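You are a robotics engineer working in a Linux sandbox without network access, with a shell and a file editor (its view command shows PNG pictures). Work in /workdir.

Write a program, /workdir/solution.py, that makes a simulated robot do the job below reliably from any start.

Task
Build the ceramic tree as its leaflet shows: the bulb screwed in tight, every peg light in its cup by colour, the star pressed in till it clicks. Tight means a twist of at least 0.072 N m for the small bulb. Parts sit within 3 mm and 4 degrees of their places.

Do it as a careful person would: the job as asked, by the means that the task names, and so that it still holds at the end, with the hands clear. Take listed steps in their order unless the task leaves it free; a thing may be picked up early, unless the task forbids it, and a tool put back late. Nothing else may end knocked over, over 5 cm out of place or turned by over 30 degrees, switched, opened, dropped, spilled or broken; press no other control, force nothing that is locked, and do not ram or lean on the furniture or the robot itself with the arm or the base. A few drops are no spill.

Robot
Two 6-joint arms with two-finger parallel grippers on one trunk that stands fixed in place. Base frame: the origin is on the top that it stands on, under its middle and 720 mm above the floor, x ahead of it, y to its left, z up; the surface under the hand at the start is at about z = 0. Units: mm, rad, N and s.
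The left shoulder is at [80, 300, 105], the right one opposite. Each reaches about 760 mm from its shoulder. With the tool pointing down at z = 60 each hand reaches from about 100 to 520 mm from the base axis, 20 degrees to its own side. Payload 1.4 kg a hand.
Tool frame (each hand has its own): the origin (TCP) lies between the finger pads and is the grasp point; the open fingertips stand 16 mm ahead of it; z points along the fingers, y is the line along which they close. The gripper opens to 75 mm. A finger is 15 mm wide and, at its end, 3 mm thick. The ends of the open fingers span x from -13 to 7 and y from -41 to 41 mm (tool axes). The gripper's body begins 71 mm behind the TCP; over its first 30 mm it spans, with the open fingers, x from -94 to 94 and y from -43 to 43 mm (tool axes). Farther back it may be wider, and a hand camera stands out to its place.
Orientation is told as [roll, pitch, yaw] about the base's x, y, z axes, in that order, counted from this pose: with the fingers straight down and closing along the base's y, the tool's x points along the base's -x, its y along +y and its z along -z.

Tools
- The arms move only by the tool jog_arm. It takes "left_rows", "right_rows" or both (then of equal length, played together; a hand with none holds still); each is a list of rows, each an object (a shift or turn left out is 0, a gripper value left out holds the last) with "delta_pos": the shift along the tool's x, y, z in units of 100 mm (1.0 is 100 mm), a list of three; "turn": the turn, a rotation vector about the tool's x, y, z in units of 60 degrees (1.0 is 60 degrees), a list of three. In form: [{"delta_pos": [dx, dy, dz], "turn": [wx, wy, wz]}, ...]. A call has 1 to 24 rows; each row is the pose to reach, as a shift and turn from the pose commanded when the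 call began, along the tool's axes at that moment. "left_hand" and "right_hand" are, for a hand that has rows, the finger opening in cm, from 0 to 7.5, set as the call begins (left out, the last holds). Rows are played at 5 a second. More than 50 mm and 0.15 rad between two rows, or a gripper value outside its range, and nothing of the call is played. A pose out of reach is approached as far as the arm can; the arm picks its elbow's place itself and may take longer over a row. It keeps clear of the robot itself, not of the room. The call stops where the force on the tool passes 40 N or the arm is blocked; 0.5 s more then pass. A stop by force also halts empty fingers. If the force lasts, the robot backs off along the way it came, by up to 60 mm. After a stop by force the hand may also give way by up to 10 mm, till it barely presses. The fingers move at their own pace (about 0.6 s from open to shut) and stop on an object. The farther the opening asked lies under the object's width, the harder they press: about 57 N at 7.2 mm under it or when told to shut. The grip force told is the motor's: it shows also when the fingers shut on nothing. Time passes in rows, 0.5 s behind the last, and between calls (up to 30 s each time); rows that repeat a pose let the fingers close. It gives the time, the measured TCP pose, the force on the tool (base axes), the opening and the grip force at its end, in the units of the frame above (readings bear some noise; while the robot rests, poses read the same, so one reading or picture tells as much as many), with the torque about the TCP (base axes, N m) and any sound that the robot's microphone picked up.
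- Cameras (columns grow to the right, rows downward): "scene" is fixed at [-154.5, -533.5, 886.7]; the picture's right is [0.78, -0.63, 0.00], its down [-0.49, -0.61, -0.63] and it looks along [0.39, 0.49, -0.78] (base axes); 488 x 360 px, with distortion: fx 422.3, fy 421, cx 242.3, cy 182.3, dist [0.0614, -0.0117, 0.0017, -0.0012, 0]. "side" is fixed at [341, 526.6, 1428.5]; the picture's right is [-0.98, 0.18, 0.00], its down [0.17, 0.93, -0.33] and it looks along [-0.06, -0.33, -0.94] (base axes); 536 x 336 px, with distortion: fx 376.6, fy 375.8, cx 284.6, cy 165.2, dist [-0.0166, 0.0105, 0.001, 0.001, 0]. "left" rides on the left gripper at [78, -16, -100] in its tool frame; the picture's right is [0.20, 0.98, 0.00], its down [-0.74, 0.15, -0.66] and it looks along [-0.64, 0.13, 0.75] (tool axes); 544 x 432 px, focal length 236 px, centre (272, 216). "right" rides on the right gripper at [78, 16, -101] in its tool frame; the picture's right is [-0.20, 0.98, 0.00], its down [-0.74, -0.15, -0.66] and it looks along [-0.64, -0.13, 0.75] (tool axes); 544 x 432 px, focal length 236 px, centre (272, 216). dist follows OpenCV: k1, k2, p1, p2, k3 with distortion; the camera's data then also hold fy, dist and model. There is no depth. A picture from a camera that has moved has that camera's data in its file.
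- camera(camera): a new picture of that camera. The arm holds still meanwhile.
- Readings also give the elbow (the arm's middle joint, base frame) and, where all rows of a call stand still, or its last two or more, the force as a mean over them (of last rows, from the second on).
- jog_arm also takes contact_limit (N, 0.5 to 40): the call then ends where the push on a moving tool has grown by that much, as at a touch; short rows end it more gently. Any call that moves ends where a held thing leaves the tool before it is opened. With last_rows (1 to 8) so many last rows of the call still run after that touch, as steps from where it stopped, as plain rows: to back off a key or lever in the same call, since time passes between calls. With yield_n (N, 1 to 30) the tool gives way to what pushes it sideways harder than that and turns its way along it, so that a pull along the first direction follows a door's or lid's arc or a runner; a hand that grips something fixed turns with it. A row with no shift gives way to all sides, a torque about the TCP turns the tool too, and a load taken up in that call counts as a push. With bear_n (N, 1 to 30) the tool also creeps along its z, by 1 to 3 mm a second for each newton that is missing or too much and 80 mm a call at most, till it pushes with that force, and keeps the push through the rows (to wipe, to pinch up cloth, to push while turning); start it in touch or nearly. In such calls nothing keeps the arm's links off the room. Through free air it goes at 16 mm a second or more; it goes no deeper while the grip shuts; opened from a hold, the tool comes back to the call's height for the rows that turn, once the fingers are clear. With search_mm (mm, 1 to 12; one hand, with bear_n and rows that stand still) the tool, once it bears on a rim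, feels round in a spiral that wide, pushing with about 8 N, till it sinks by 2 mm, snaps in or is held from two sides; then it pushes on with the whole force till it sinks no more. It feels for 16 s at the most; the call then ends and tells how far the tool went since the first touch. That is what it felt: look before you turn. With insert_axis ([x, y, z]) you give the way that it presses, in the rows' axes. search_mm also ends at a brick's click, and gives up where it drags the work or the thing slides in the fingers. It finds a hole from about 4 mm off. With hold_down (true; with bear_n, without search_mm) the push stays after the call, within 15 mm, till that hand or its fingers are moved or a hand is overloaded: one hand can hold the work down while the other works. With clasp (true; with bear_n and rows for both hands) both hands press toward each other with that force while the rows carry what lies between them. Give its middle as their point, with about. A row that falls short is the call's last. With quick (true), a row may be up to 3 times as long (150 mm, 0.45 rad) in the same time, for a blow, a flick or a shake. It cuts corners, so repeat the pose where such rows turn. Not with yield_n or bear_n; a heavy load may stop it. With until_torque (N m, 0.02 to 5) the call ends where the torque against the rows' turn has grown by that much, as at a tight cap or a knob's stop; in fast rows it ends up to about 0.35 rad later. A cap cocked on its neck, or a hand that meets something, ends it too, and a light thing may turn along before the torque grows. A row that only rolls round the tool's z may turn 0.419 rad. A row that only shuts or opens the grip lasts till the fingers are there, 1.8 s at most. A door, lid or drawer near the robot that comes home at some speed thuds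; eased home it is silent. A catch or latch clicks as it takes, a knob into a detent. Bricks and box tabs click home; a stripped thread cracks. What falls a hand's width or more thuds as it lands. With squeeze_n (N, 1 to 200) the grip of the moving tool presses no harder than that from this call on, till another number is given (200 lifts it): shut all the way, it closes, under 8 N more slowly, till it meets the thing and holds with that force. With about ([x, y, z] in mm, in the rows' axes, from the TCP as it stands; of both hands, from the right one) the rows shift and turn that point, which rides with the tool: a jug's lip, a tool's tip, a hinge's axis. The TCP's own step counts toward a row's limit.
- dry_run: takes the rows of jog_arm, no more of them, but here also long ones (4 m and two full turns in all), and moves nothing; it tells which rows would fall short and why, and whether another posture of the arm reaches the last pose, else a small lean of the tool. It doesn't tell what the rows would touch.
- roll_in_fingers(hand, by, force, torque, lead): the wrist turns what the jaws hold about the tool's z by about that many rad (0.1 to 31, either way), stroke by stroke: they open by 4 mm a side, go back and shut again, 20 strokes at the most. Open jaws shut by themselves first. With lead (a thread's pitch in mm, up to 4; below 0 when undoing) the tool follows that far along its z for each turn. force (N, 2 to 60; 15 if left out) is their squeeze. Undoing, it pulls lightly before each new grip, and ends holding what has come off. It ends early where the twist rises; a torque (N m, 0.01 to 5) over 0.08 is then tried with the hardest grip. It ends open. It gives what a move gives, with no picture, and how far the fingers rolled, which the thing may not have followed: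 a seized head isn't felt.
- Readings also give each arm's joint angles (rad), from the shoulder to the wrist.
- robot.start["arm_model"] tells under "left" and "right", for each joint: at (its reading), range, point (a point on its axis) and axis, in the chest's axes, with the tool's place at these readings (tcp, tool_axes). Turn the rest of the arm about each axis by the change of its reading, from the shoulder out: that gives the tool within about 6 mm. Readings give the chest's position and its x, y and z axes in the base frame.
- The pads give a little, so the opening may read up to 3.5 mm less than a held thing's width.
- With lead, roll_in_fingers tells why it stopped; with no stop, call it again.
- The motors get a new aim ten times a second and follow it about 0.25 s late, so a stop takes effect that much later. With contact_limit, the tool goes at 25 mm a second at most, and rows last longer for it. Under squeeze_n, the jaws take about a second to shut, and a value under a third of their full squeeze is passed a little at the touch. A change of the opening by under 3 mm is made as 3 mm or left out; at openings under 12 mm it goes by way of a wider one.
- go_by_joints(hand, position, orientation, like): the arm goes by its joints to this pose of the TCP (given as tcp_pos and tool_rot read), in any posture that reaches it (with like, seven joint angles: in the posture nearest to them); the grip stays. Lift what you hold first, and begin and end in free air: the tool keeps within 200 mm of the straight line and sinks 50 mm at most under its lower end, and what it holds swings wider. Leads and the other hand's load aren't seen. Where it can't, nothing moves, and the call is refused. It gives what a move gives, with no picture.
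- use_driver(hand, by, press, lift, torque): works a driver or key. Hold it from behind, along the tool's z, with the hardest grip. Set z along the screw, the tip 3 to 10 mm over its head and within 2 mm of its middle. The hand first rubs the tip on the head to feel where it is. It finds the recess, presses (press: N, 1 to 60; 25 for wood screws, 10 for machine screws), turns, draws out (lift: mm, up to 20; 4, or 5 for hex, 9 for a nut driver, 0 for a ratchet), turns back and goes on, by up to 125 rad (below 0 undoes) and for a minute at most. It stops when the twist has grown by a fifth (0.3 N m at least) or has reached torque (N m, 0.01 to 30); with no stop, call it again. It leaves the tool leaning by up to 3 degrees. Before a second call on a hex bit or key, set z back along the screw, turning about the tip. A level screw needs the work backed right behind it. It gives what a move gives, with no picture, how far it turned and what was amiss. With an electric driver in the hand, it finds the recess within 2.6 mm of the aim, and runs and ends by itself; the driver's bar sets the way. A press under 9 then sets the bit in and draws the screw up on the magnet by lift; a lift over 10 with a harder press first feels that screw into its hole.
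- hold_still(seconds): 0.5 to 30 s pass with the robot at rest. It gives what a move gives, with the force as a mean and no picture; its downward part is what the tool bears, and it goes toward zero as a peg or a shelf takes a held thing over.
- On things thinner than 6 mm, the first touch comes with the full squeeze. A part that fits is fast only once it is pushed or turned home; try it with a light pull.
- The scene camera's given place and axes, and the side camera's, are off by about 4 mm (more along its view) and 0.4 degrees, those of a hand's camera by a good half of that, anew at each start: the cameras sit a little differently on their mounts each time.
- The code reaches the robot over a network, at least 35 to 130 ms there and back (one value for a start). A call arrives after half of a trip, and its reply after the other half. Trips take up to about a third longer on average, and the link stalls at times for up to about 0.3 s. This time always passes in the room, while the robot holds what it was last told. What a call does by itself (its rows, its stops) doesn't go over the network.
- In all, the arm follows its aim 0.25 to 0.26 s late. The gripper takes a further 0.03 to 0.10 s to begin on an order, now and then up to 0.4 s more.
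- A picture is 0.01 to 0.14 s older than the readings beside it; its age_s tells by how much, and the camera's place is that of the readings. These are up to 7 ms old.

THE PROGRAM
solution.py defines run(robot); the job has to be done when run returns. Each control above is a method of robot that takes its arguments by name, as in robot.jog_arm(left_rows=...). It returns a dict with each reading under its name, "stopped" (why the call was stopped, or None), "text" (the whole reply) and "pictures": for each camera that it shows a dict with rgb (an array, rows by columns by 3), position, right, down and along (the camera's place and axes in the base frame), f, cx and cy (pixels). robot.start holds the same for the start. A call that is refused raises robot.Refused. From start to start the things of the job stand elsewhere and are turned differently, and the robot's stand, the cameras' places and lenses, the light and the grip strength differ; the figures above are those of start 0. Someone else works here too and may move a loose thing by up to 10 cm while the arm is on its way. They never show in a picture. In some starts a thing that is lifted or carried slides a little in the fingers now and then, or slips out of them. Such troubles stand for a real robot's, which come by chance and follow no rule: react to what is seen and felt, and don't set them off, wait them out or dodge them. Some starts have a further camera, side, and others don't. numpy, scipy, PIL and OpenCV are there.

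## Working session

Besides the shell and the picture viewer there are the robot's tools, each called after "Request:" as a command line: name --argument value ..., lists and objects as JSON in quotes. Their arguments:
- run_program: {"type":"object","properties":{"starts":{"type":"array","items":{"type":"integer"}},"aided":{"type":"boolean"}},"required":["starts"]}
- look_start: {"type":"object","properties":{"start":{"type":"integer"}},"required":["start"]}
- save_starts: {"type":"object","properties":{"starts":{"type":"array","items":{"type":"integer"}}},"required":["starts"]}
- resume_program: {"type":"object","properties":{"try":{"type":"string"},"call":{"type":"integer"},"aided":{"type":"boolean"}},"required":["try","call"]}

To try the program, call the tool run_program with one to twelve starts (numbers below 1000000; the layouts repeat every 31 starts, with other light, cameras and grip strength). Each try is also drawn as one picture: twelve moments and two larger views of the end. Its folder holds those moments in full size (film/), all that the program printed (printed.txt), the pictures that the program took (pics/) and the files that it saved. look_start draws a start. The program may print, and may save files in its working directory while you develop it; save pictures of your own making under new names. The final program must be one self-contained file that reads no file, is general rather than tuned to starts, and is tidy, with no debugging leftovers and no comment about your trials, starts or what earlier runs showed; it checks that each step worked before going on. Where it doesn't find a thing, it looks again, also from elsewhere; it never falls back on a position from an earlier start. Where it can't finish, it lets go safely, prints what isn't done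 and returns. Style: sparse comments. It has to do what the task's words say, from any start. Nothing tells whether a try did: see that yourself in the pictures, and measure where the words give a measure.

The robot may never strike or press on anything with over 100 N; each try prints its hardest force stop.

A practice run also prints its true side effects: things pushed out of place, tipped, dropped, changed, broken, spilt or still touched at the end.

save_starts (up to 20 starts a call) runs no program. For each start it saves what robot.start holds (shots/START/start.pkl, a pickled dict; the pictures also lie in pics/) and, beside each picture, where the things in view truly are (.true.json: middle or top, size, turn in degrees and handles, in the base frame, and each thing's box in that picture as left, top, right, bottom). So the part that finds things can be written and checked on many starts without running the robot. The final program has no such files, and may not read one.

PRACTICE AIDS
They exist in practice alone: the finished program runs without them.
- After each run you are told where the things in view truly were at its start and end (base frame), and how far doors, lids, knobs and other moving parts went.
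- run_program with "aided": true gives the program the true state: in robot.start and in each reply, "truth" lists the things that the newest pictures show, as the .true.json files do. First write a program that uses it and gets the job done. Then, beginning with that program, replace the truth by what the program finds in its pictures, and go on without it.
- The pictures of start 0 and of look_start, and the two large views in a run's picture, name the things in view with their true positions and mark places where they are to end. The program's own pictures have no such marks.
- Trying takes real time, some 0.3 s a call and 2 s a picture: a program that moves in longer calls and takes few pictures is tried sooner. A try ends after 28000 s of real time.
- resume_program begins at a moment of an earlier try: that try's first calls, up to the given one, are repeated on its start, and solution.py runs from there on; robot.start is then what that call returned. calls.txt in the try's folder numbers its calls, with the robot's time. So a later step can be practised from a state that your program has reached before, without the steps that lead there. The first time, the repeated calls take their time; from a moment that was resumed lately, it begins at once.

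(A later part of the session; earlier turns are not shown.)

```bash
cd /workdir && cat src/50_arm* src/55_plan*
```

```text
# ---------------------------------------------------------------- motion

PAD = np.array([0, 0, 10.0])  # the spot between the pads that meets a part's waist
FRICTION = np.array([0.008, 0.007, 0.010, 0.011, 0.0118, 0.0105])  # how far an unloaded joint trails its aim
SCATTER = np.array([0.0011, 0.0026, 0.0022, 0.0011, 0.0011, 0.0011])  # of a joint's small steps


def spaced(base, corners, pace):
    """Joint rows along straight legs in joint space, about pace mm apart."""
    rows = []
    for a, b in zip(corners, corners[1:]):
        p, R = forward(base, np.linspace(a, b, 7))
        turn = norm(rotvec(np.swapaxes(R[:-1], 1, 2) @ R[1:]), axis=1)
        length = 6 * max(norm(np.diff(p, axis=0), axis=1).max(), 300 * turn.max())
        rows.extend(np.linspace(a, b, int(length / pace) + 2)[1:])
    return np.array(rows)


class Arm(Linkage):
    """Moves in joint space, leading each joint's aim by its friction."""

    def __init__(self, robot, side):
        self.robot, self.side, self.sign = robot, side, 1 if side == 'left' else -1
        start = robot.start
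        points, picture = start['arm_model'][side]['point'], start['pictures'][side]
        base = np.array(start['chest position']) + [points[0][0], points[0][1], points[1][2]]
        super().__init__(base, compose(invert(self.read(start)), self.camera_pose(picture)))
        self.grey = picture['rgb'][345:420, 190:370].mean((0, 1)).astype('f4')
        self.friction, self.droop, self.play = FRICTION.copy(), np.zeros(6), np.zeros(6)
        self.q = self.aim = inverse(base, self.read(start))
        self.held = None  # a part, with its pose in the tool's frame
        self.sounds = ''
        self.note(start)

    def read(self, reply):
        R = Rotation.from_euler('xyz', reply[f'{self.side}_tool_rot']).as_matrix()
        return np.array(reply[f'{self.side}_tcp_pos'], float), R @ DOWNWARD

    @staticmethod
    def camera_pose(picture):
        axes = np.array([picture['right'], picture['down'], picture['along']]).T
        return np.array(picture['position'], float), rot(rotvec(axes))

    def note(self, reply):
        q = inverse(self.base, self.read(reply))
        self.play = np.clip(self.play + (q - self.q) / 0.004, -1, 1)
        self.q, self.width, self.reply = q, reply[f'{self.side}_width'], reply
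        self.sounds += str(reply.get('heard', ''))

    def call(self, control, **arguments):
        try:
            self.note(control(**arguments))
        except self.robot.Refused as refusal:
            raise Trouble(f'a move of the {self.side} arm was refused: {refusal}') from refusal

    def strain(self):
        return self.aim - self.q

    def pose(self):
        return self.tool(self.q, self.strain(), self.play)

    def look(self):
        picture = self.robot.camera(camera=self.side)['pictures'][self.side]
        q = inverse(self.base, compose(self.camera_pose(picture), invert(self.mount)))
        return View(picture, self, (q, self.strain(), self.play))

    def lead(self, q, force=0.0):
        """How far the aim lies ahead of a resting arm that bears its load and presses down with force."""
        load = self.held.shape.weight if self.held else 0
        rise = (carry(forward(0, q)[1] @ PAD) @ jacobian(0, q))[2]
        return self.droop + rise * (load - force) / 1000 / STIFFNESS

    def lag(self, q):
        return self.friction + 0.1 * abs(weight_torque(self.base, q)) / STIFFNESS

    def relax(self):
        """Aims at where the arm is, which also makes the aim known again."""
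        self.aim = self.q + self.lead(self.q)
        p, R = forward(self.base, self.aim)
        turn = Rotation.from_matrix(R @ DOWNWARD).as_euler('xyz')
        self.call(self.robot.go_by_joints, hand=self.side, position=p.tolist(), orientation=turn.tolist())

    def rows(self, aims):
        p, R = compose(invert(forward(self.base, self.aim)), forward(self.base, aims))
        return {f'{self.side}_rows': [{'delta_pos': a.tolist(), 'turn': w.tolist()}
                                      for a, w in zip(p / 100, rotvec(R) / rad(60))]}

    def jog(self, aims, **options):
        aims = spaced(self.base, [self.aim, *np.clip(aims, LOWEST + 0.01, HIGHEST - 0.01)], 43)
        for part in np.array_split(aims, (len(aims) + 20) // 21):
            self.call(self.robot.jog_arm, **self.rows(part), **options)
            self.aim = part[-1]
            if self.reply['stopped'] or 'out of reach' in self.reply['text']:
                why = self.reply['stopped'] or 'out of reach'
                self.relax()
                raise Trouble(f'the {self.side} arm stopped: {why}')

    def glide(self, corners, pace=35, learn=True, force=0.0):
        path = spaced(self.base, [self.q, *corners], pace)
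        steps = np.diff([self.q, *path], axis=0)
        ways = np.clip(steps / 0.0007, -1, 1)
        rests = path + [self.lead(q, force) for q in path]
        aims = rests + self.lag(path) * ways
        self.jog([*aims, aims[-1], aims[-1], aims[-1], rests[-1]])
        short = np.clip(path[-1] - self.q, -0.008, 0.008) * (abs(steps[-4:].sum(0)) > 0.02) * (learn and not self.held)
        self.droop = self.droop + 0.1 * short
        self.friction = np.clip(self.friction + 0.1 * short * ways[-1], 0.5 * FRICTION, 2 * FRICTION)

    def slide(self, goal, pace=8):
        """Takes the tool straight to a pose, or as near as the joints allow."""
        way, path, weights = gap(goal, self.pose()), [self.q], np.array([1, 1, 1, 60, 60, 60])
        for share in np.linspace(1, 0, int(norm(way * weights) / 15) + 2)[1:]:
            q = path[-1]
            for _ in range(8):
                J, miss = weights[:, None] * jacobian(self.base, q), gap(nudged(goal, -share * way), self.tool(q))
                q = np.clip(q + np.linalg.solve(J.T @ J + 30 * np.eye(6), J.T @ (weights * miss)), LOWEST + 0.03, HIGHEST - 0.03)
            path.append(q)
        self.glide(path[1:], pace, False)

    def miss(self, goal, point):
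        """The twist, about a point in the tool's frame, that is left to the goal."""
        return gap(*(compose(pose, (point, np.eye(3))) for pose in (goal, self.pose())))

    def settle(self, goal, point, tolerance, tries=7):
        """Brings a point that rides with the tool to its goal, by the joints that do so most surely."""
        weights = np.array([1, 1, 0.45, 25, 25, 25])
        for _ in range(tries):
            miss = weights * self.miss(goal, point)
            if norm(miss[:2]) < tolerance and norm(miss[2:]) < 2 * tolerance:
                return
            J = weights[:, None] * (carry(self.pose()[1] @ point) @ jacobian(self.base, self.q))
            options = []
            for used in np.array(list(itertools.product((0, 1), repeat=6)))[1:]:
                change = np.linalg.solve((J * used).T @ (J * used) + 100 * np.eye(6), (J * used).T @ miss)
                options.append((np.sum((miss - J @ change) ** 2) + np.sum((J * used * SCATTER) ** 2), change))
            change = min(options, key=lambda option: option[0])[1]
            if abs(change).max() > 0.015:
                self.glide([self.q + change], 3, False)
            else:
                self.pulse(change)

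    def pulse(self, change):
        """Moves joints by a few mrad: a brief push past their friction, then rest."""
        rest = self.q + self.lead(self.q)
        push = np.sign(change) * (abs(change) > 0.0005) * (1.2 * self.lag(self.q) + abs(change) * 2.5)
        self.jog([rest + push, rest + change])

    def bear(self, force):
        self.jog([self.q + self.lead(self.q, force)] * 4)

    def grip(self, opening, squeeze=200, rows=4):
        self.jog([self.q + self.lead(self.q)] * rows, **{f'{self.side}_hand': opening / 10}, squeeze_n=squeeze)

    def spheres(self):
        hand = hand_spheres(self.width, self.sign)
        if not self.held:
            return hand
        (p, R), own = self.held.pose, self.held.shape.spheres
        return np.vstack([np.c_[p + own[:, :3] @ R.T, own[:, 3]], hand])


# ---------------------------------------------------------------- planning

SPARE = 12.0  # how much wider than a part the fingers open
RANDOM = np.random.default_rng(0)


def upright(pose):
    return pose[1][2, 2] > 0.7


def reachable(q):
    """How freely the joints can move there, with the elbow bent and the wrist kept off the base's axis."""
    wrist = chain(0, np.nan_to_num(q))[0][4]
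    out = wrist[..., 0] * np.cos(q[..., 0]) + wrist[..., 1] * np.sin(q[..., 0])
    return np.where((out > 105) & (q[..., 1] > -0.8), np.minimum(leeway(q), 0.7 * (q[..., 2] - 0.5)), -1)


def grip_poses(room, shape, pose):
    """The tool's poses for all grips on a part at rest, and how far each had to be raised."""
    R = pose[1] @ GRIPS
    waist = pose[0] + shape.waist * pose[1][:, 2]
    lowest = pose[0][2] + shape.shoulder if upright(pose) else room.floor(waist) + 1.5
    tips = np.array(list(itertools.product((-6, 6), (-shape.width / 2 - 9, shape.width / 2 + 9), (16,)))) - PAD
    rise = np.maximum(lowest - waist[2] - (R[..., 2, :] @ tips.T).min(-1), 0)
    return (waist - R @ PAD + rise[..., None] * UP, R), rise


def pose_costs(room, arm, tools, opening, lift, margin):
    """How awkward each tool pose is, with the way straight up from it; inf where it won't do."""
    costs = np.full(tools[0].shape[:-1], np.inf)
    q = np.stack([arm.joints(shifted(tools, h * UP)) for h in (0, lift / 3, lift)])
    free = reachable(q).min(0)
    ok = (free > 0.02 + 0.04 * margin) & (abs(q[2] - q[0]).max(-1) < 0.7)
    if ok.any():
        gaps = room.clearances(arm, q[:, ok], hand_spheres(opening, arm.sign)).min(0)
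        gaps[:, -1] += 9  # the robot itself guards this gap, so a narrow one is worth a try
        crowded = np.where(gaps > 1.8 * margin - 1, (np.maximum(14 - gaps, 0) / 9) ** 2, np.inf).sum(-1)
        crowded += np.maximum(13 - gaps[:, -1], 0)
        eye, stem = compose(tools, arm.mount)[0][ok], compose(tools, (PAD, np.eye(3)))[0][ok] - 12 * UP
        sight = np.linspace(eye, stem, 12, axis=1)[:, 1:9] + 10 * UP
        hidden = room.distances(sight, np.zeros(8), room.parts + room.furniture[:1]).min(-1) < 6
        costs[ok] = crowded + 2 * hidden + (np.maximum(0.25 - free[ok], 0) / 0.1) ** 2 + norm(q[0][ok][:, 4:], axis=1) ** 2 / 4
    return costs


def grip_costs(room, arm, shape, pose, lift=HOVER, margin=1.0):
    tools, rise = grip_poses(room, shape, pose)
    costs = pose_costs(room, arm, tools, shape.width + SPARE, lift, margin)
    ok, waist = np.isfinite(costs), pose[0] + shape.waist * pose[1][:, 2]
    shut = hand_spheres(shape.narrowest, arm.sign)
    others = [thing for thing in room.parts + room.furniture if room.gap_at(waist, [thing]) > 0]
    caught = room.distances(tools[0][ok][:, None] + apply(tools[1][ok][:, None], shut[:, :3]), shut[:, 3], others)
    costs[ok] += np.where(caught.min(-1) > 0.8, 0, np.inf)
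    slant = np.arccos(np.clip(-tools[1][..., 2, 2], -1, 1))
    costs += slant ** 2 + (tools[1][..., 2, 1] / 0.2) ** 2 + np.where(rise < 5.5, rise / 4, np.inf)
    if isinstance(shape, Lamp):
        off_axis = np.arccos(abs(unit(GRIPS @ (arm.mount[0] - PAD))[..., 2]))
        costs += (off_axis < rad(20)) if upright(pose) else np.maximum(rad(35) - off_axis, 0) / rad(3)
    if isinstance(shape, Star):
        costs[abs(GRIPS[..., 1] @ shape.closing) < 0.99] = np.inf
    return costs


def catches(lamp):
    """Ways to catch a lying lamp anywhere and any way round, as (stand-in, height on the lamp, shift, cost by grip).

    With a shift the hand stays beside the lamp, wide open, and a finger sweeps it in.
    """
    snug, wide = Bundle(lamp, lamp.height), Bundle(lamp, 62)
    ways = [(snug, share * lamp.height, np.zeros(3), share != 0.5) for share in (0.5, 0.25, 0.75)]
    for way in heading(rad(np.arange(0, 360, 30))):
        ways.append((wide, lamp.middle, (29 - lamp.radius) * way, np.where(abs(GRIPS[..., 1] @ way) > 0.96, 4, np.inf)))
    return ways


def folded(costs, shape):
    """Each arm's least cost among grips that the part's symmetry makes alike."""
    return costs.reshape(2, shape.turns, -1).min(1)


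def open_spots(room, shape):
    """Free places in the open to lay a part down for a new grip."""
    spots = []
    for x, y in itertools.product(range(200, 451, 50), range(-440, 441, 40)):
        floors = {room.floor(p) for p in circle(shape.radius + 25, 0, 8, (x, y, 0))}
        foot = np.array([x, y, min(floors)], float)
        space = room.distances(foot[None] + 15 * UP, np.full(1, shape.radius + 35.0), room.parts + room.furniture).min()
        if len(floors) == 1 and space > 0 and room.off_tree(foot) > shape.radius + 50:
            spots.append((norm(foot[:2] - [330, 0]) - 4 * space, foot))
    feet = []
    for _, foot in sorted(spots, key=lambda spot: spot[0]):
        if len(feet) < 3 and all(norm(foot - other) > 140 for other in feet):
            feet.append(foot)
    if isinstance(shape, (Tier, Bundle)):
        return [Seat(None, standing(foot, a)) for foot in feet for a in rad([0, 30])]
    thickness = (STAR if shape is STAR_TIPS else shape).width
    return [Seat(None, lying(shape, foot + thickness / 2 * UP, a)) for foot in feet for a in rad(np.arange(0, 360, 60))]


def spare_seats(room, shape):
    return room.stores(shape) + open_spots(room, shape)


def next_move(room, parts, seats, noise, margin):
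    """The part's index and the arm, grip and seat of the easiest move; the seat may be a stop on the way.

    Where no grip will do, the index comes with None for the rest.
    """
    shape = parts[0].shape

    def tables(pose, seat):
        costs = np.array([grip_costs(room, arm, shape, pose, seat.lift if seat else HOVER, margin) for arm in room.arms])
        return costs + noise * RANDOM.random((2, 1, costs.shape[2]))

    def moves(origins, targets):
        a, b = (np.array([folded(costs, shape) for costs in group]) for group in (origins, targets))
        return a[:, None] + b

    picks = [tables(part.pose, part.seat) + part.snags for part in parts]
    places = [tables(seat.pose(), seat) for seat in seats]
    direct = moves(picks, places).min((2, 3))
    k, goal = min(zip(*linear_sum_assignment(np.minimum(direct, 40))), key=lambda pair: direct[pair])
    if direct[k, goal] > 12:
        count, seats = len(seats), seats + spare_seats(room, shape)
        places += [tables(seat.pose(), seat) for seat in seats[count:]]
        onward = dijkstra(moves(places, places).min((2, 3)) + 6, indices=goal if len(parts) > 1 else range(count), min_only=True)
        goal = np.argmin(moves([picks[k]], places)[0].min((1, 2)) + onward + 1e3 * np.isinf(onward))
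    totals = picks[k].reshape(2, shape.turns, -1) + folded(places[goal], shape)[:, None]
    if not np.isfinite(totals.min()):
        return k, None, None, None
    side, *grip = np.unravel_index(totals.argmin(), picks[k].shape)
    return k, room.arms[side], tuple(grip), seats[goal]


def placing(room, arm, held, seat, noise=0):
    """The turn about its axis with which a held part is set down most easily, and its cost."""
    shape = held.shape
    turns = standing([0, 0, 0], np.arange(shape.turns) * 2 * np.pi / shape.turns)
    tools = compose(compose(seat.pose(), turns), invert(held.pose))
    costs = pose_costs(room, arm, tools, max(shape.width, arm.width) + SPARE, seat.lift, 0)
    costs += noise * RANDOM.random(len(costs))
    if not upright(seat.pose()):
        costs += (tools[1][:, 2, 1] / 0.2) ** 2
    return (turns[0], turns[1][costs.argmin()]), costs.min()


def vantages(room, point, size):
    """An arm and up to two of its postures that show a spot from close above."""
    R = GRIPS[::2, VERTICAL - 6:VERTICAL + 7:2].reshape(-1, 3, 3)
    tools, options = (point - R @ [20, 0, 100 + size / 2], R), []
    for arm in room.arms:
        q, eyes = arm.joints(tools), compose(tools, arm.mount)[0]
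        for k in np.flatnonzero(reachable(q) > 0.08):
            options.append((angle(unit(eyes[k] - point)) + 0.1 * norm(q[k] - arm.q), arm, q[k], eyes[k]))
    chosen = []
    for _, arm, q, eye in sorted(options, key=lambda option: option[0]):
        if len(chosen) < 2 and all(arm is first and norm(eye - other) > 70 for first, _, other in chosen):
            others = [thing for thing in room.fixed + room.parts if room.gap_at(point, [thing]) > 0]
            if room.gap_at(np.linspace(point, eye, 30)[2:], others) > 4 and room.clearances(arm, q, arm.spheres()).min() > 12:
                chosen.append((arm, q, eye))
    return [(arm, q) for arm, q, _ in chosen]


def raised_postures(arm, q):
    p, R = arm.tool(q)
    straight = arm.joints((p + np.array([[30], [60], [110]]) * UP, R))
    leaned = q + np.array([[0.15], [0.3], [0.55]]) * [0, -1, 0, 0, 0, 0]
    levelled = leaned + np.array([[0.1], [0.2], [0.3]]) * [0, 0, -1, 1, 0, 0]
    return np.vstack([straight, leaned, levelled])


def route(room, arm, goal, margin=16.0):
    """The corners of a way in joint space that keeps clear of the room."""
    ends, hand = np.array([arm.q, goal]), arm.spheres()
    spots, end_gaps = arm.tool(ends)[0], room.clearances(arm, ends, hand)
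    end_free = min(0.03, reachable(ends).min())

    def clear(a, b):
        q = np.vstack([a, spaced(arm.base, [a, b], 10)])
        away = norm(arm.tool(q)[0][:, None] - spots, axis=2)
        need = np.minimum((end_gaps - 2 + 0.15 * away[..., None]).min(1), margin)
        return reachable(q).min() >= end_free - 0.01 and (room.clearances(arm, q, hand) >= need).all()

    for count in (0, 40, 150):
        nodes = [ends] + [raised_postures(arm, q) for q in (*ends, ends.mean(0))] + [[mirrored(RAISED, arm)]]
        about = ends[0] + RANDOM.random((count, 1)) * (ends[1] - ends[0]) - [0, 0.3, 0, 0, 0, 0]
        nodes = np.vstack(nodes + [about + RANDOM.normal(0, 0.35, (count, 6))])
        usable = reachable(nodes) > 0.03
        usable[usable] = room.clearances(arm, nodes[usable], hand).min(-1) > 3
        usable[:2] = True
        nodes = nodes[usable]
        lengths = norm((nodes[:, None] - nodes) * [3, 4, 3, 2, 2, 1], axis=2) + 0.7
        checked = {}
        for _ in range(150):
            before = dijkstra(lengths, indices=1, return_predecessors=True)[1]
            if before[0] < 0:
                break
            way = [0]
            while way[-1] != 1:
                way.append(before[way[-1]])
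            for a, b in zip(way, way[1:]):
                if (a, b) not in checked:
                    checked[a, b] = clear(nodes[a], nodes[b])
                if not checked[a, b]:
                    lengths[a, b] = lengths[b, a] = np.inf
                    break
            else:
                return nodes[way[1:]]
    if margin > 8:
        return route(room, arm, goal, 8.0)
    raise Trouble(f'no clear way for the {arm.side} arm')
```

```bash
cd /workdir && sed -n 1,300p src/70_job.py
```

```text
# ---------------------------------------------------------------- the job

# Postures of the left arm, high over its half of the table; the right arm mirrors them.
OUTLOOKS = np.array([
    [-0.5, 0.3, 1.2, 1.4, -0.2, -1.2], [-0.1, 0.4, 1.5, 1.4, 0.8, -1.0], [0.6, -0.3, 1.8, 1.3, -0.1, -1.1],
    [0.8, 0.0, 2.0, 1.2, 0.5, -1.5], [0.3, -0.2, 2.2, 1.4, 0.9, -1.1], [-0.4, -0.3, 2.2, 0.4, 0.5, -1.6],
    [-0.5, -0.4, 2.0, 1.3, 0.5, -0.8], [0.8, -0.3, 2.0, 1.4, 0.0, 1.2], [0.1, -0.2, 1.8, 1.4, 0.3, 1.6],
    [-0.1, -0.1, 2.0, 1.2, -0.7, 1.6], [-0.5, 0.1, 1.9, 1.0, -1.0, 1.4]])
RAISED = np.array([0.0, 0.2, 1.3, 1.3, 0.0, 0.0])
PARKED = np.array([0.4, -0.4, 1.8, 1.3, 0.0, 0.0])


def mirrored(q, arm):
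    return q * [arm.sign, 1, 1, 1, arm.sign, arm.sign]


def as_it_is(part):
    return part


def plan_points(step):
    return np.stack(np.meshgrid(np.arange(0, 640, step), np.arange(-680, 680, step), indexing='ij'), -1)


def rough_board(shape, views, sign):
    """The best overlap of a board's outline with the wood on one side of the table."""
    grid = plan_points(5.0)
    points = np.dstack([grid, np.full(grid.shape[:2], BOARD_TOP)])
    votes = np.zeros(grid.shape[:2], 'f4')
    for view in views:
        labels = view.colours(points)
        votes += (labels & WOOD > 0) * 1.0 - (labels & TABLE > 0)
    fit = cv2.boxFilter(np.sign(votes), -1, tuple((shape.half[1::-1] / 2.5).astype(int)), borderType=cv2.BORDER_CONSTANT)
    best = np.where(sign * grid[..., 1] > 100, fit, -1).argmax()
    return Thing(shape, standing([*grid.reshape(-1, 2)[best], 0]))


class Job:
    def __init__(self, robot):
        self.robot, self.arms = robot, [Arm(robot, 'left'), Arm(robot, 'right')]
        self.room = self.calibration = None
        self.busy = self.target = None  # the arm that isn't parked, and the seat that it makes for
        self.failures = 0  # in a row

    # -------- looking

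    def survey(self):
        views = []
        for arm in self.arms:
            arm.errors = ARM_USUAL
            arm.relax()
            arm.glide([mirrored(RAISED, arm)])
            for q in OUTLOOKS:
                arm.glide([mirrored(q, arm)])
                views.append(arm.look())
            arm.glide([mirrored(PARKED, arm)])
        boards = [rough_board(WORK_BOARD, views, 1), rough_board(PARTS_BOARD, views, -1)]
        self.calibration = Calibration(self.arms, boards)
        if self.calibration.learn(views, (50, 30, 14, 6, 3, 2)) < 0.75:
            raise Trouble('the boards were not found')
        self.calibration.fix_boards()
        self.room = Room(self.arms, boards)
        self.find_missing(views)
        for part in self.room.parts:
            part.sure = True

    def find_missing(self, views):
        for shape in sorted(dict.fromkeys(PARTS), key=lambda shape: -shape.reach):
            find(self.room, shape, views)

    def look(self, arm):
        """A new picture; it refines the calibration and shows which loose parts have moved."""
        view = arm.look()
        self.calibration.learn([view], (3, 2))
        view.eye = arm.eye(view.state)
        if arm.held:
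            self.measure_held(arm, view)
            return view
        for part in self.room.parts:
            if part.seat not in self.room.built:
                value = credit(self.room, part.shape, part.pose, [view], part)
                if value is not None and (part.lost or norm(part.pose[0] - view.eye[0]) < 290):
                    part.lost = value < 0.3
        self.find_missing([view])
        return view

    def measure_held(self, arm, view):
        """Refines how the part lies in the fingers; it may have slid or swung between the pads."""
        shape, was = arm.held.shape, arm.held.pose
        if arm.width < shape.width - 6:
            raise Trouble(f'the {shape.name} is not in the fingers')
        if not self.room.in_sight(view.eye[0], compose(arm.pose(), was)[0] + 5 * UP):
            return
        view = view.from_tool()

        def refined(pose, shift, swing, reaches):
            return fit(shape, pose, [view], carry(pose[0] - PAD) @ np.diag([shift, 0.6, shift, 0.015, swing, 0.015]), reaches)

        def merit(pose):
            hits, count = agreement(shape, pose, view, 0.7)
            return likeness(shape, pose, view)[0] + hits / max(count, 60)

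        slid = [(PAD + [x, 0, z] + spin(1, a) @ (was[0] - PAD), spin(1, a) @ was[1])
                for x in range(-6, 7, 3) for z in range(-6, 10, 3) for a in rad([-50, -25, 0, 25, 50, 180])]
        slid = [was] + sorted(slid, key=lambda pose: -likeness(shape, pose, view)[0])[:5]
        moved = max((refined(pose, 2.5, 0.2, (9, 5, 3, 2)) for pose in slid),
                    key=lambda pose: merit(pose) - 0.01 * min(norm(gap(pose, was) * [1, 1, 1, 12, 12, 12]), 20))
        kept = refined(was, 0.8, 0.03, (5, 3, 2))
        arm.held.pose = moved if merit(moved) > max(merit(kept) + 0.2, 1) else kept

    def locate(self, host, view):
        """Where a picture shows a seat's host to be. What stands on a tier moves with it."""
        tier = host in self.room.parts
        pose = fit(host.shape, host.pose, [view], np.diag([1, 1, 0.7, 0.004, 0.004, 0.03 if tier else 0.003]), (5, 3, 2))
        if agreement(host.shape, pose, view)[0] < 25:
            return host.pose
        if tier:
            host.pose = pose
            for part in self.room.parts:
                if part.seat and part.seat.host is host:
                    part.pose = part.seat.pose()
        return pose

    def loose(self, shape):
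        return [part for part in self.room.known(shape) if part.seat not in self.room.built]

    def tour(self, point=None):
        """Pictures from the outlooks that are clear and, if a point is given, face it."""
        if self.busy:
            yield self.look(self.busy)
        for arm in sorted(self.arms, key=lambda arm: arm is not self.busy):
            for q in mirrored(OUTLOOKS, arm):
                eye, axes = arm.eye((q,))
                facing = point is None or angle(unit(point - eye), axes[:, 2]) < 0.7 and norm(point - eye) < 420
                if facing and self.room.clearances(arm, q, arm.spheres()).min() > 15:
                    self.travel(arm, q)
                    yield self.look(arm)

    def search(self, shape):
        """Looks over the table till a missing part of this shape shows."""
        views, known = [], len(self.room.known(shape))
        for view in self.tour():
            views.append(view)
            if len(self.room.known(shape)) > known:
                return
        self.room.mirages.clear()
        find(self.room, shape, views)
        if len(self.room.known(shape)) <= known:
            raise Trouble(f'a {shape.name} is not to be seen')

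    def examine(self, part):
        """Looks at a newly found part from close above, to be sure of it and of how it lies."""
        shape, point, views = part.shape, part.point(part.shape.middle), []

        def nearby():
            return [other for other in self.room.known(shape)
                    if not other.sure and norm(other.point(shape.middle) - point) < 40 + shape.radius]

        for arm, q in vantages(self.room, point, shape.radius):
            self.travel(arm, q)
            views.append(self.look(arm))
        for other in nearby():
            other.lost = True
        find(self.room, shape, views)
        if not nearby():
            self.room.mirages.append(point)
        for other in nearby():
            other.sure = True

    def inspect(self):
        """Looks the tree over; a light that doesn't show in its cup counts as lost."""
        views = list(self.tour(self.room.stand.point(100)))
        for part in self.room.parts:
            if part.seat in self.room.built and isinstance(part.seat.host.shape, Tier):
                value = credit(self.room, part.shape, part.pose, views, part)
                part.lost = value is not None and value < 0.3

    # -------- moving

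    def travel(self, arm, goal):
        if self.busy not in (None, arm):
            self.park()
        self.busy = arm
        for corner in route(self.room, arm, goal):
            arm.glide([corner], 25 if arm.held else 35)

    def park(self):
        if self.busy:
            self.travel(self.busy, mirrored(PARKED, self.busy))
            self.busy = None

    def reach(self, arm, part, grip, form=as_it_is):
        """Brings the open fingers round a part, or round what form makes of it."""
        shape = part.shape

        def tool():
            return tuple(poses[grip] for poses in grip_poses(self.room, form(part).shape, form(part).pose)[0])

        planned = tool()
        part.snags[self.arms.index(arm)] += 4 * ((GRIPS * GRIPS[grip]).sum((2, 3)) > 2.85)
        arm.grip(form(part).shape.width + SPARE)
        self.travel(arm, arm.joints(shifted(planned, min(HOVER, part.seat.lift if part.seat else HOVER) * UP)))
        view = self.look(arm)
        if not part.lost:
            part.pose = fit(shape, part.pose, [view], doubt_about(shape, part.pose, 1.0, 0.5, 0.02, 0.05), (7, 4, 2))
        if part.lost or norm(gap(tool(), planned) * [1, 1, 1, 20, 20, 20]) > 6:
            raise Trouble(f'the {shape.name} has moved')
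        arm.slide(shifted(tool(), 12 * UP))
        arm.settle(shifted(tool(), 12 * UP), PAD, 1.5)
        arm.settle(tool(), PAD, 0.55)
        if norm(arm.miss(tool(), PAD)[:3]) > 3:
            raise Trouble(f'the fingers did not get round the {shape.name}')

    def grasp(self, arm, part, widest=0):
        shape, hold = part.shape, compose(invert(arm.pose()), part.pose)
        arm.grip(0, shape.squeeze, 8)
        if not shape.width - 5 < arm.width < max(shape.width, widest) + 4:
            part.lost = True
            raise Trouble(f'the fingers missed the {shape.name}')
        self.room.parts.remove(part)
        part.snags[:] = 0
        off_middle = (hold[0] + shape.waist * hold[1][:, 2])[1]
        arm.held, part.pose, part.seat = part, shifted(hold, -off_middle * EY), None

    def release(self, arm):
        part, arm.held = arm.held, None
        part.pose = compose(arm.pose(), part.pose)
        self.room.parts.append(part)
        arm.grip(max(part.shape.width, arm.width) + SPARE, part.shape.squeeze, 6)
        arm.slide(shifted(arm.pose(), HOVER * UP))
        return part

    def take(self, arm, part, grip, form=as_it_is):
        lift = part.seat.lift if part.seat else HOVER
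        self.reach(arm, part, grip, form)
        self.grasp(arm, part, form(part).shape.width)
        arm.slide(shifted(arm.pose(), lift * UP), 6)
        self.look(arm)

    def fetch(self, part):
        """Lifts a lying lamp that no square grip reaches into the open."""
        def bundle(stand_in, height, shift):
            spot = part.point(height)
            return Thing(stand_in, standing([*(spot + shift)[:2], self.room.floor(spot)]))

        ways = catches(part.shape)
        costs = part.snags + [[grip_costs(self.room, arm, way[0], bundle(*way).pose) + extra for arm in self.arms]
                              for *way, extra in ways]
        if np.isinf(costs.min()):
            raise Trouble(f'the {part.shape.name} is out of reach')
        k, side, *grip = np.unravel_index(costs.argmin(), costs.shape)
        arm, way = self.arms[side], ways[k][:3]
        self.reach(arm, part, tuple(grip), lambda _: bundle(*way))
        held = Thing(way[0], compose(invert(arm.pose()), bundle(*way).pose))
        self.grasp(arm, part, part.shape.height)
        with contextlib.suppress(Trouble):
            arm.slide(shifted(arm.pose(), HOVER * UP), 6)
            options = [(seat, *placing(self.room, arm, held, seat)) for seat in open_spots(self.room, held.shape)]
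            for seat, turn, cost in sorted(options, key=lambda option: option[2])[:1]:
                goal = compose(compose(seat.pose(), turn), invert(held.pose))
                self.travel(arm, arm.joints(shifted(goal, HOVER * UP)))
                arm.slide(shifted(goal, 4 * UP), 5)
                arm.settle(goal, PAD, 0.8)
        if arm.pose()[0][2] < 50:
            self.release(arm).lost = True
            self.look(arm)

    def aside(self, arm):
        shape = arm.held.shape
        seats = (open_spots if isinstance(shape, Lamp) and self.failures > 3 else spare_seats)(self.room, shape)
        return min(seats, key=lambda seat: placing(self.room, arm, arm.held, seat)[1], default=self.target)

    def put(self, arm, seat):
        """Sets the held part into a seat or, if it is held too awkwardly for that, aside."""
        part = arm.held
        if np.isinf(placing(self.room, arm, part, seat)[1]):
            seat = self.aside(arm)
        turn, cost = placing(self.room, arm, part, seat, min(self.failures, 3))
        if np.isinf(cost):
            raise Trouble(f'the {part.shape.name} cannot be set down as it is held')
        place, above = seat.pose(), seat.depth + 3
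        aim_off = 0.45 * min(self.failures, 3) * heading(2.4 * self.failures)

        def tool(height):
            return shifted(compose(compose(place, turn), invert(part.pose)), height * UP + aim_off)

        self.travel(arm, arm.joints(tool(seat.lift)))
        for _ in range(4):
            view = self.look(arm)
            if seat.host and not isinstance(part.shape, Tier):
                place = compose(self.locate(seat.host, view), seat.place)
            miss = arm.miss(tool(above), part.pose[0])
            if norm(miss[3:]) > 0.12 and np.isinf(pose_costs(self.room, arm, tuple(a[None] for a in tool(0)), arm.width + 8, seat.lift, 0)):
                raise Trouble(f'the {part.shape.name} has turned in the fingers')
            if norm(miss[:3]) > 3:
                arm.slide(tool(above + 1), 5)
            arm.settle(tool(above), part.pose[0], 0.35 if norm(miss[:3]) <= 3 else 0.9)
            if norm(miss[:3]) <= 3:
                break
        self.lower(arm, seat, tool)
```

```bash
cd /workdir && sed -n 300,560p src/70_job.py; cat xd.py xk.py tail.py s.sh ed.py
```

```text
        self.lower(arm, seat, tool)
        self.check(arm, self.release(arm), seat)

    def lower(self, arm, seat, tool):
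        """Down in short stages, each trued up; a part that stalls on the rim is lifted off again."""
        shape, foot = arm.held.shape, arm.held.pose[0]
        arm.sounds = ''
        if seat.host:
            for height in (seat.depth - 1, seat.depth - 4.5):
                arm.settle(tool(height), foot, 0.35, 5)
            if arm.miss(tool(seat.depth), foot)[2] < 1.5:
                arm.slide(tool(seat.depth + 14))
                raise Trouble(f'the {shape.name} did not go in')
        if isinstance(shape, Tier):
            arm.settle(tool(3), foot, 0.4, 5)
        arm.settle(tool(0), foot, 0.5, 3)
        if shape is STAR and seat in self.room.built and not self.press(arm):
            arm.slide(tool(seat.depth + 14))
            raise Trouble('the star did not click')

    def press(self, arm):
        """Pushes down, harder and harder, till a catch is heard to take."""
        def clicked():
            return 'snap' in arm.sounds or 'click' in arm.sounds

        with contextlib.suppress(Trouble):
            for force in range(6, 40, 3):
                if not clicked():
                    arm.bear(force)
            arm.bear(0)
        return clicked()

    def check(self, arm, part, seat):
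        """Sees whether a part that was let go sits in its seat; if not, it counts as loose."""
        shape = part.shape
        part.seat, part.sure = seat if seat.host else None, bool(seat.host)
        view = self.look(arm)
        if not seat.host:
            return
        tier = isinstance(shape, Tier)
        place = seat.pose() if tier else compose(self.locate(seat.host, view), seat.place)
        doubt = np.diag([1.5, 1.5, 1.5, 0.02, 0.02, 0.06] if tier else [0.7, 0.7, 3, 0.04, 0.04, 0.05])
        pose = fit(shape, place, [view], doubt, (9, 5, 3, 2))
        self.off = off = gap(pose, place)
        self.value = value = credit(self.room, shape, pose, [view], part)
        gone = value is not None and value < 0.4
        part.pose = pose if tier else seat.pose()
        clicked = shape is STAR and seat in self.room.built
        if not clicked and (gone or norm(off[:3]) > (3.5 if tier else 5.5) or norm(off[3:5]) > rad(3 if tier else 10)):
            part.pose, part.seat, part.lost, part.sure = pose, None, gone, tier
            raise Trouble(f'the {shape.name} does not sit right')

    def recover(self, trouble):
        """Gets the hand free after a step that went wrong."""
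        self.failures += 1
        arm = self.busy
        if not arm:
            return
        if arm.held and arm.width < arm.held.shape.width - 6:
            arm.held = None
        with contextlib.suppress(Trouble):
            if not arm.held and arm.reply[f'{arm.side}_finger_force'] > 2:
                arm.grip(min(max(arm.width, 12) + SPARE, 75))
            if self.room.clearances(arm, arm.q, arm.spheres()).min() < 8:
                arm.slide(shifted(arm.pose(), 25 * UP))

    def holding(self):
        return self.busy and self.busy.held

    def withdraw(self):
        """Sets down what is still held and takes the hands away."""
        for _ in range(3):
            try:
                if self.holding():
                    self.put(self.busy, self.aside(self.busy))
                return self.park()
            except Trouble as trouble:
                self.recover(trouble)
        if self.holding():
            self.release(self.busy)

    # -------- building

    def pick(self, shape, parts, seats):
        """Takes up the part that is the easiest to bring to one of the seats, or does what has to come first."""
        def by_tips(part):
            return Thing(STAR_TIPS, part.pose, part.seat)

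        doubtful = [part for part in parts if not part.sure]
        if not parts:
            return self.search(shape)
        if doubtful:
            return self.examine(doubtful[0])
        plans = [(as_it_is, 1), (as_it_is, 0.2), (by_tips, 0.5)][:3 if shape is STAR else 2]
        for form, margin in plans:
            k, arm, grip, self.target = next_move(self.room, [*map(form, parts)], seats, min(self.failures, 3), margin)
            if isinstance(shape, Lamp) and not upright(parts[k].pose) and (not arm or parts[k].snags.max() > 10):
                return self.fetch(parts[k])
            if arm:
                return self.take(arm, parts[k], grip, form)
        parts[k].sure = False
        raise Trouble(f'no grip brings the {shape.name} to its place')

    def transfer(self, shape, parts, seats):
        """One try at bringing one of the parts, or the one that is held, nearer to one of the seats."""
        try:
            if not self.holding():
                self.pick(shape, parts, seats)
            if self.holding():
                stuck = not self.target or self.failures % 5 == 4
                self.put(self.busy, self.aside(self.busy) if stuck else self.target)
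                self.failures = 0
        except Trouble as trouble:
            self.recover(trouble)

    def install(self, shape, seats):
        """Fills the seats with parts of one shape."""
        self.room.built.update(dict.fromkeys(seats, shape))
        self.failures = 0
        for _ in range(16 + 6 * len(seats)):
            if not self.room.empty_seats(shape):
                return
            if self.failures < 10:
                self.transfer(shape, self.loose(shape), self.room.empty_seats(shape))
        self.withdraw()
        raise Trouble(f'the {shape.name} could not be brought to its place')

    def make_room(self):
        """Takes away the parts that the large tier would cover, touch or hem in at an arm's foot."""
        def too_near(part):
            middle = part.point(part.shape.height / 2)
            at_foot = any(norm((middle - arm.footing()[0])[:2]) < 105 for arm in self.arms)
            space = 130 if at_foot else 25 if part.shape.height > 60 else 15
            return not (part.seat or part.lost) and self.room.off_tree(middle) < space

        for _ in range(16):
            near = self.holding() or next((part for part in self.room.parts if part.shape is not LARGE and too_near(part)), None)
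            if not near:
                return
            self.transfer(near.shape, [near], spare_seats(self.room, near.shape))
        raise Trouble('there is no room for the tree')

    def straighten(self, tier):
        """Brings a seated tier to the tree's axis and the leaflet's bearing."""
        for _ in range(3):
            seat, off = tier.seat, gap(tier.seat.pose(), tier.pose)
            if norm(off[:2]) < 1.8 and abs(off[5]) < rad(1.8):
                return
            costs = np.array([grip_costs(self.room, arm, tier.shape, tier.pose) for arm in self.arms])
            if np.isinf(costs.min()):
                return
            side, *grip = np.unravel_index(costs.argmin(), costs.shape)
            arm, self.target = self.arms[side], seat
            self.reach(arm, tier, tuple(grip))
            self.grasp(arm, tier)
            self.look(arm)
            goal = compose(seat.pose(), invert(tier.pose))
            arm.slide(shifted(goal, 2 * UP), 2)
            arm.settle(shifted(goal, 2 * UP), tier.pose[0], 0.35)
            arm.settle(goal, tier.pose[0], 0.5, 2)
            self.check(arm, self.release(arm), seat)

    def stroke(self, arm, bulb, turns, squeeze):
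        """Turns the bulb once through the given grips and returns the twists that the wrist met."""
        tools = bulb.point(BULB.waist) - turns @ PAD, turns
        path, twists = arm.joints(tools), []
        arm.settle((tools[0][0], turns[0]), PAD, 0.6)
        arm.grip(0, squeeze, 8)
        if arm.width < BULB.width - 6:
            bulb.seat, bulb.lost = None, True
            raise Trouble('the bulb is not in its socket')
        for half in np.array_split(path[1:], 2):
            arm.glide(half, 40, False, 2)
            twists.append(STIFFNESS[5] * (half[-1] - arm.q)[5])
        arm.grip(BULB.width + SPARE)
        arm.glide(path[::-1], 42, False)
        view, stand = self.look(arm), self.room.stand
        seen = self.locate(stand, view)
        stand.pose = shifted(stand.pose, (seen[0] - stand.pose[0]) * [0.5, 0.5, 0])
        guess = compose(seen, standing([0, 0, bulb.pose[0][2] - stand.pose[0][2]]))
        foot = fit(BULB, guess, [view], np.diag([0.2, 0.2, 2, 0.005, 0.005, 0.005]), (5, 3, 2))[0]
        bulb.pose = shifted(stand.pose, np.clip((foot - seen[0])[2], BULB_HOME - 1, BULB_LOOSE + 2) * UP)
        return twists

    def tighten(self, bulb):
        """Screws the bulb down, till the fingers slip on it with well over the twist that is asked."""
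        costs = np.array([grip_costs(self.room, arm, BULB, bulb.pose)[:, VERTICAL] for arm in self.arms])
        for steps in (18, 12, 6):
            sums = sum(np.roll(costs, k, 1) for k in range(steps + 1))
            if np.isfinite(sums.min()):
                break
        else:
            raise Trouble('there is no room to turn the bulb')
        side, first = np.unravel_index(sums.argmin(), sums.shape)
        arm, stand, squeeze, idle = self.arms[side], self.room.stand, 6, [0.07]
        self.reach(arm, bulb, (first, VERTICAL))
        turns = stand.pose[1] @ GRIPS[first - np.arange(steps + 1), VERTICAL]
        for count in range(1, 260 // steps):
            twists = self.stroke(arm, bulb, turns, squeeze)
            proud = bulb.pose[0][2] - stand.pose[0][2] - BULB_HOME
            self.screwed(proud, twists, squeeze)
            if proud > 2:
                idle += twists
            elif squeeze > 6 and min(twists) - np.median(idle) > 1.5 * TIGHT:
                return arm.slide(shifted(arm.pose(), HOVER * UP))
            if proud < 2 or count * steps > 130:
                squeeze = min(squeeze + (6 if squeeze == 6 else 3), 21)
        raise Trouble('the bulb is not tight')

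    def screwed(self, proud, twists, squeeze):
        print(f'   screw #{_n(self)} {proud:.1f} {twists[0]:.2f} {twists[1]:.2f} {squeeze}')

    def screw_in(self, socket):
        self.install(BULB, [socket])
        self.tighten(self.room.filling(socket))

    def stack(self, shape, seat):
        self.install(shape, [seat])
        self.straighten(self.room.filling(seat))

    def insist(self, step, *details):
        for _ in range(2):
            try:
                return step(*details)
            except Trouble as trouble:
                self.recover(trouble)
        step(*details)

    def build(self):
        self.insist(self.survey)
        stand, lights = self.room.stand, []
        self.insist(self.screw_in, Seat(stand, standing([0, 0, BULB_LOOSE]), 5))
        self.make_room()
        for shape, height, turn, pegs in LEAFLET:
            over_bulb = BULB_HOME + BULB.height + 14 - height
            seat = Seat(stand, standing([0, 0, height], rad(turn)), COLLAR, max(HOVER, over_bulb))
            self.insist(self.stack, shape, seat)
            tier = self.room.filling(seat)
            cups = [Seat(tier, standing(cup - PEG_STEM * UP), PEG_STEM) for cup in shape.cups]
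            for peg in dict.fromkeys(pegs):
                lights.append((peg, [cup for cup, wanted in zip(cups, pegs) if wanted is peg]))
                with contextlib.suppress(Trouble):
                    self.install(*lights[-1])
            self.insist(self.stack, shape, seat)
        self.install(STAR, [Seat(tier, standing([0, 0, SMALL.height - STAR_STEM]), STAR_STEM, STAR_LIFT)])
        self.insist(self.inspect)
        for peg, cups in lights:
            self.install(peg, cups)


def run(robot):
    job = Job(robot)
    try:
        job.build()
    except Trouble as trouble:
        fitted = [shape for seat, shape in job.room.built.items() if job.room.filling(seat)] if job.room else []
        left = [shape.name for shape in dict.fromkeys(PARTS) if fitted.count(shape) < PARTS.count(shape)]
        print(f'The tree is not finished: {trouble}. Not in place: {", ".join(left) or "nothing else"}.')
    with contextlib.suppress(Trouble):
        job.withdraw()
def _n(j): return j.robot.count()
_print=print;_said=[]
def print(*a,**k):
    s=' '.join(str(x) for x in a)
    if k.get('file') or any(w in s for w in('not finished','calls ')): _print(s[:200],**k)
    elif any(w in s for w in('TROUBLE','FETCH','SEARCH','thud','crack')) and len(_said)<9: _said.append(s);_print(s[:75])
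    if not globals().get('__name__')=='old':
        with open('trace.txt','a') as f: f.write(s+'\n')
    else: _print(s)
def _desc(p):
    c=p.point(p.shape.height/2);a=p.pose[1][:,2];t=np.degrees(angle(a))
    return f"{p.shape.name[:3]}{p.shape.name.split()[-1][:1]}({c[0]:.0f},{c[1]:.0f},{c[2]:.0f}"+(' S' if p.seat else f" T{t:.0f}")+')'
def _tw(t): return '['+' '.join(f'{x:.1f}' for x in t[:3])+'|'+' '.join(f'{x:.1f}' for x in np.degrees(t[3:]))+']'
def _wrap(cls,name,before=None,after=None):
    f=getattr(cls,name)
    def g(s,*a,**k):
        c=before(s,*a,**k) if before else None
        r=f(s,*a,**k)
        if after: after(s,c,r,*a,**k)
        return r
    setattr(cls,name,g)
_wrap(Job,'survey',after=lambda s,c,r:print('survey',_n(s),len(s.room.parts),' '.join(_desc(p) for p in s.room.parts)))
_wrap(Job,'take',before=lambda s,arm,part,grip,*a:print(f'#{_n(s)} TAKE',arm.side,_desc(part),'az',grip[0]*10,'tilt',grip[1]*7.5-90),
      after=lambda s,c,r,arm,*a:print('   width',arm.width))
_wrap(Job,'measure_held',before=lambda s,arm,v:arm.held.pose,
      after=lambda s,c,r,arm,v:print(f'   #{_n(s)} held',_tw(carry(PAD-c[0])@gap(arm.held.pose,c)),agreement(arm.held.shape,arm.held.pose,v.from_tool(),.7)))
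_wrap(Job,'locate',before=lambda s,host,v:host.pose,after=lambda s,c,r,host,v:print('   host',_tw(gap(r,c)),agreement(host.shape,r,v,.7),round(np.degrees(yaw_of(r[1])),1)))
_wrap(Job,'put',before=lambda s,arm,seat:print(f'#{_n(s)} PUT',arm.side,seat.pose()[0].round(),'built' if seat in s.room.built else 'relay'))
_wrap(Job,'lower',before=lambda s,arm,seat,tool:print(f'   #{_n(s)} above',_tw(arm.miss(tool(seat.depth+3),arm.held.pose[0]))),
      after=lambda s,c,r,arm,seat,tool:print(f'   #{_n(s)} down',_tw(arm.miss(tool(0),arm.held.pose[0])),arm.reply[arm.side+'_wrist_force']))
_wrap(Job,'check',after=lambda s,c,r,arm,part,seat:print(f'   #{_n(s)} check',_tw(s.off),s.value) if seat.host else 0)
_wrap(Job,'recover',before=lambda s,t:print(f'#{_n(s)} TROUBLE',t,*((_tw(s.off),s.value) if 'sit right' in str(t) else ())))
_wrap(Job,'straighten',before=lambda s,t:print(f'#{_n(s)} STRAIGHT',_tw(gap(t.seat.pose(),t.pose))))
_wrap(Arm,'bear',after=lambda s,c,r,f:print('   bear',f,s.pose()[0].round(1),s.reply[s.side+'_wrist_force']))
_wrap(Job,'fetch',before=lambda s,p:print(f'#{_n(s)} FETCH',_desc(p)))
_wrap(Job,'inspect',after=lambda s,c,r:print(f'#{_n(s)} inspected',[_desc(p) for p in s.room.parts if p.lost]))
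_wrap(Job,'search',before=lambda s,shape:print(f'#{_n(s)} SEARCH',shape.name))
def _note(s,c,r,reply):
    for k in reply:
        if 'sound' in k or 'hear' in k: print('   SOUND',s.robot.count(),reply[k])
_wrap(Arm,'note',after=_note)
_wrap(Job,'examine',before=lambda s,p:print(f'#{_n(s)} EXAMINE',_desc(p)),after=lambda s,c,r,p:print('   found',[_desc(x) for x in s.room.known(p.shape) if not x.seat]))
def _state(j):
    def th(t): return t and (t.shape.name,t.pose,'built' if t.seat in j.room.built else 'store' if t.seat else None,t.lost)
    A=[dict({k:copy.deepcopy(v) for k,v in a.__dict__.items() if k not in('robot','reply','held')},held=th(a.held)) for a in j.arms]
    c=j.calibration
    return copy.deepcopy(dict(arms=A,values=c.values,information=c.information,guesses=c.guesses,parts=[th(p) for p in j.room.parts],busy=j.busy and j.busy.side))
def _restore(robot,S):
    def th(t):
        if not t: return None
        p=Thing([s for s in PARTS if s.name==t[0]][0],t[1]);p.kind=t[2];p.lost=t[3];p.sure=True;return p
    init=Arm.__init__;todo=list(S['arms'])
    def make(a,robot,side): a.__dict__.update(todo.pop(0));a.robot=robot;a.held=th(a.held);a.reply=robot.start
    Arm.__init__=make;j=Job(robot);Arm.__init__=init
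    B=[Thing(WORK_BOARD,S['guesses'][0]),Thing(PARTS_BOARD,S['guesses'][1])];c=j.calibration=Calibration(j.arms,B);c.information=S['information'];c.adopt(S['values'],[])
    j.room=Room(j.arms,B);j.room.parts=[th(t) for t in S['parts']];j.busy=next((a for a in j.arms if a.side==S['busy']),None)
    for p in j.room.parts:
        if p.kind=='store': p.seat=min(j.room.racks+sum(j.room.holders.values(),[]),key=lambda s:norm(s.pose()[0]-p.pose[0]))
    fill=Room.filling
    def filling(room,seat):
        for p in room.parts:
            if getattr(p,'kind',0)=='built' and p.seat is None and norm(p.pose[0]-seat.pose()[0])<9 and seat in room.built and p.shape is j.wanted: p.seat=seat;p.kind=None
        return fill(room,seat)
    Room.filling=filling;j.survey=lambda:None
    inst=j.install
    def install(shape,seats): j.wanted=shape;inst(shape,seats)
    j.install=install
    return j
CK={}
for _m in('take','put','tighten'): _wrap(Job,_m,before=lambda s,*a:CK.__setitem__(_n(s),_state(s)))
import pickle, time, traceback, copy
np.set_printoptions(precision=2, suppress=True, linewidth=200)
class Rec:
    offset = 0
    def count(s): return len(s.log) + s.offset
    def __init__(s, r): s.r = r; s.start = r.start; s.Refused = r.Refused; s.log = []
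    def __getattr__(s, n):
        def f(**k):
            try: o = getattr(s.r, n)(**k)
            except s.Refused as e: s.log.append((n, k, str(e))); raise
            c = dict(o)
            if c.get('pictures'): c['pictures'] = {h: dict(p, rgb=cv2.imencode('.png', p['rgb'])[1]) for h, p in c['pictures'].items()}
            s.log.append((n, k, c)); return o
        return f
_run = run
def run(robot):
    if type(robot).__name__ == 'Replay': return _run(robot)
    r = Rec(robot)
    try: _run(r)
    except Exception: traceback.print_exc(file=__import__('sys').stdout)
    finally:
        print('calls', len(r.log), 'pics', sum(l[0] == 'camera' for l in r.log), 'cpu', round(time.process_time()))
        pickle.dump(globals().get('CK'), open('ckpt.pkl', 'wb'))
        pickle.dump(dict(start=r.start, log=r.log), open('rec.pkl', 'wb'))
s () 
{ 
    awk -v a=$2 -v b=$3 '{if(match($0,/#[0-9]+/)){n=substr($0,RSTART+1,RLENGTH-1)+0}; if(n>=a&&n<=b)print}' runs/021_start$1/trace.txt | cut -c1-105 | sed 's/^ *//' | paste -sd';' | sed -E 's/;(#[0-9]+ (PUT|TAKE))/\n\1/g'
}
def sub(f,*pairs):
    f='/workdir/'+f;s=open(f).read()
    for a,b in pairs:
        assert a in s,(f,a)
        s=s.replace(a,b)
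    open(f,'w').write(s)
def between(f,a,b,new):
    f='/workdir/'+f;s=open(f).read();i=s.index(a);j=s.index(b,i) if b else len(s);open(f,'w').write(s[:i]+new+s[j:])
```

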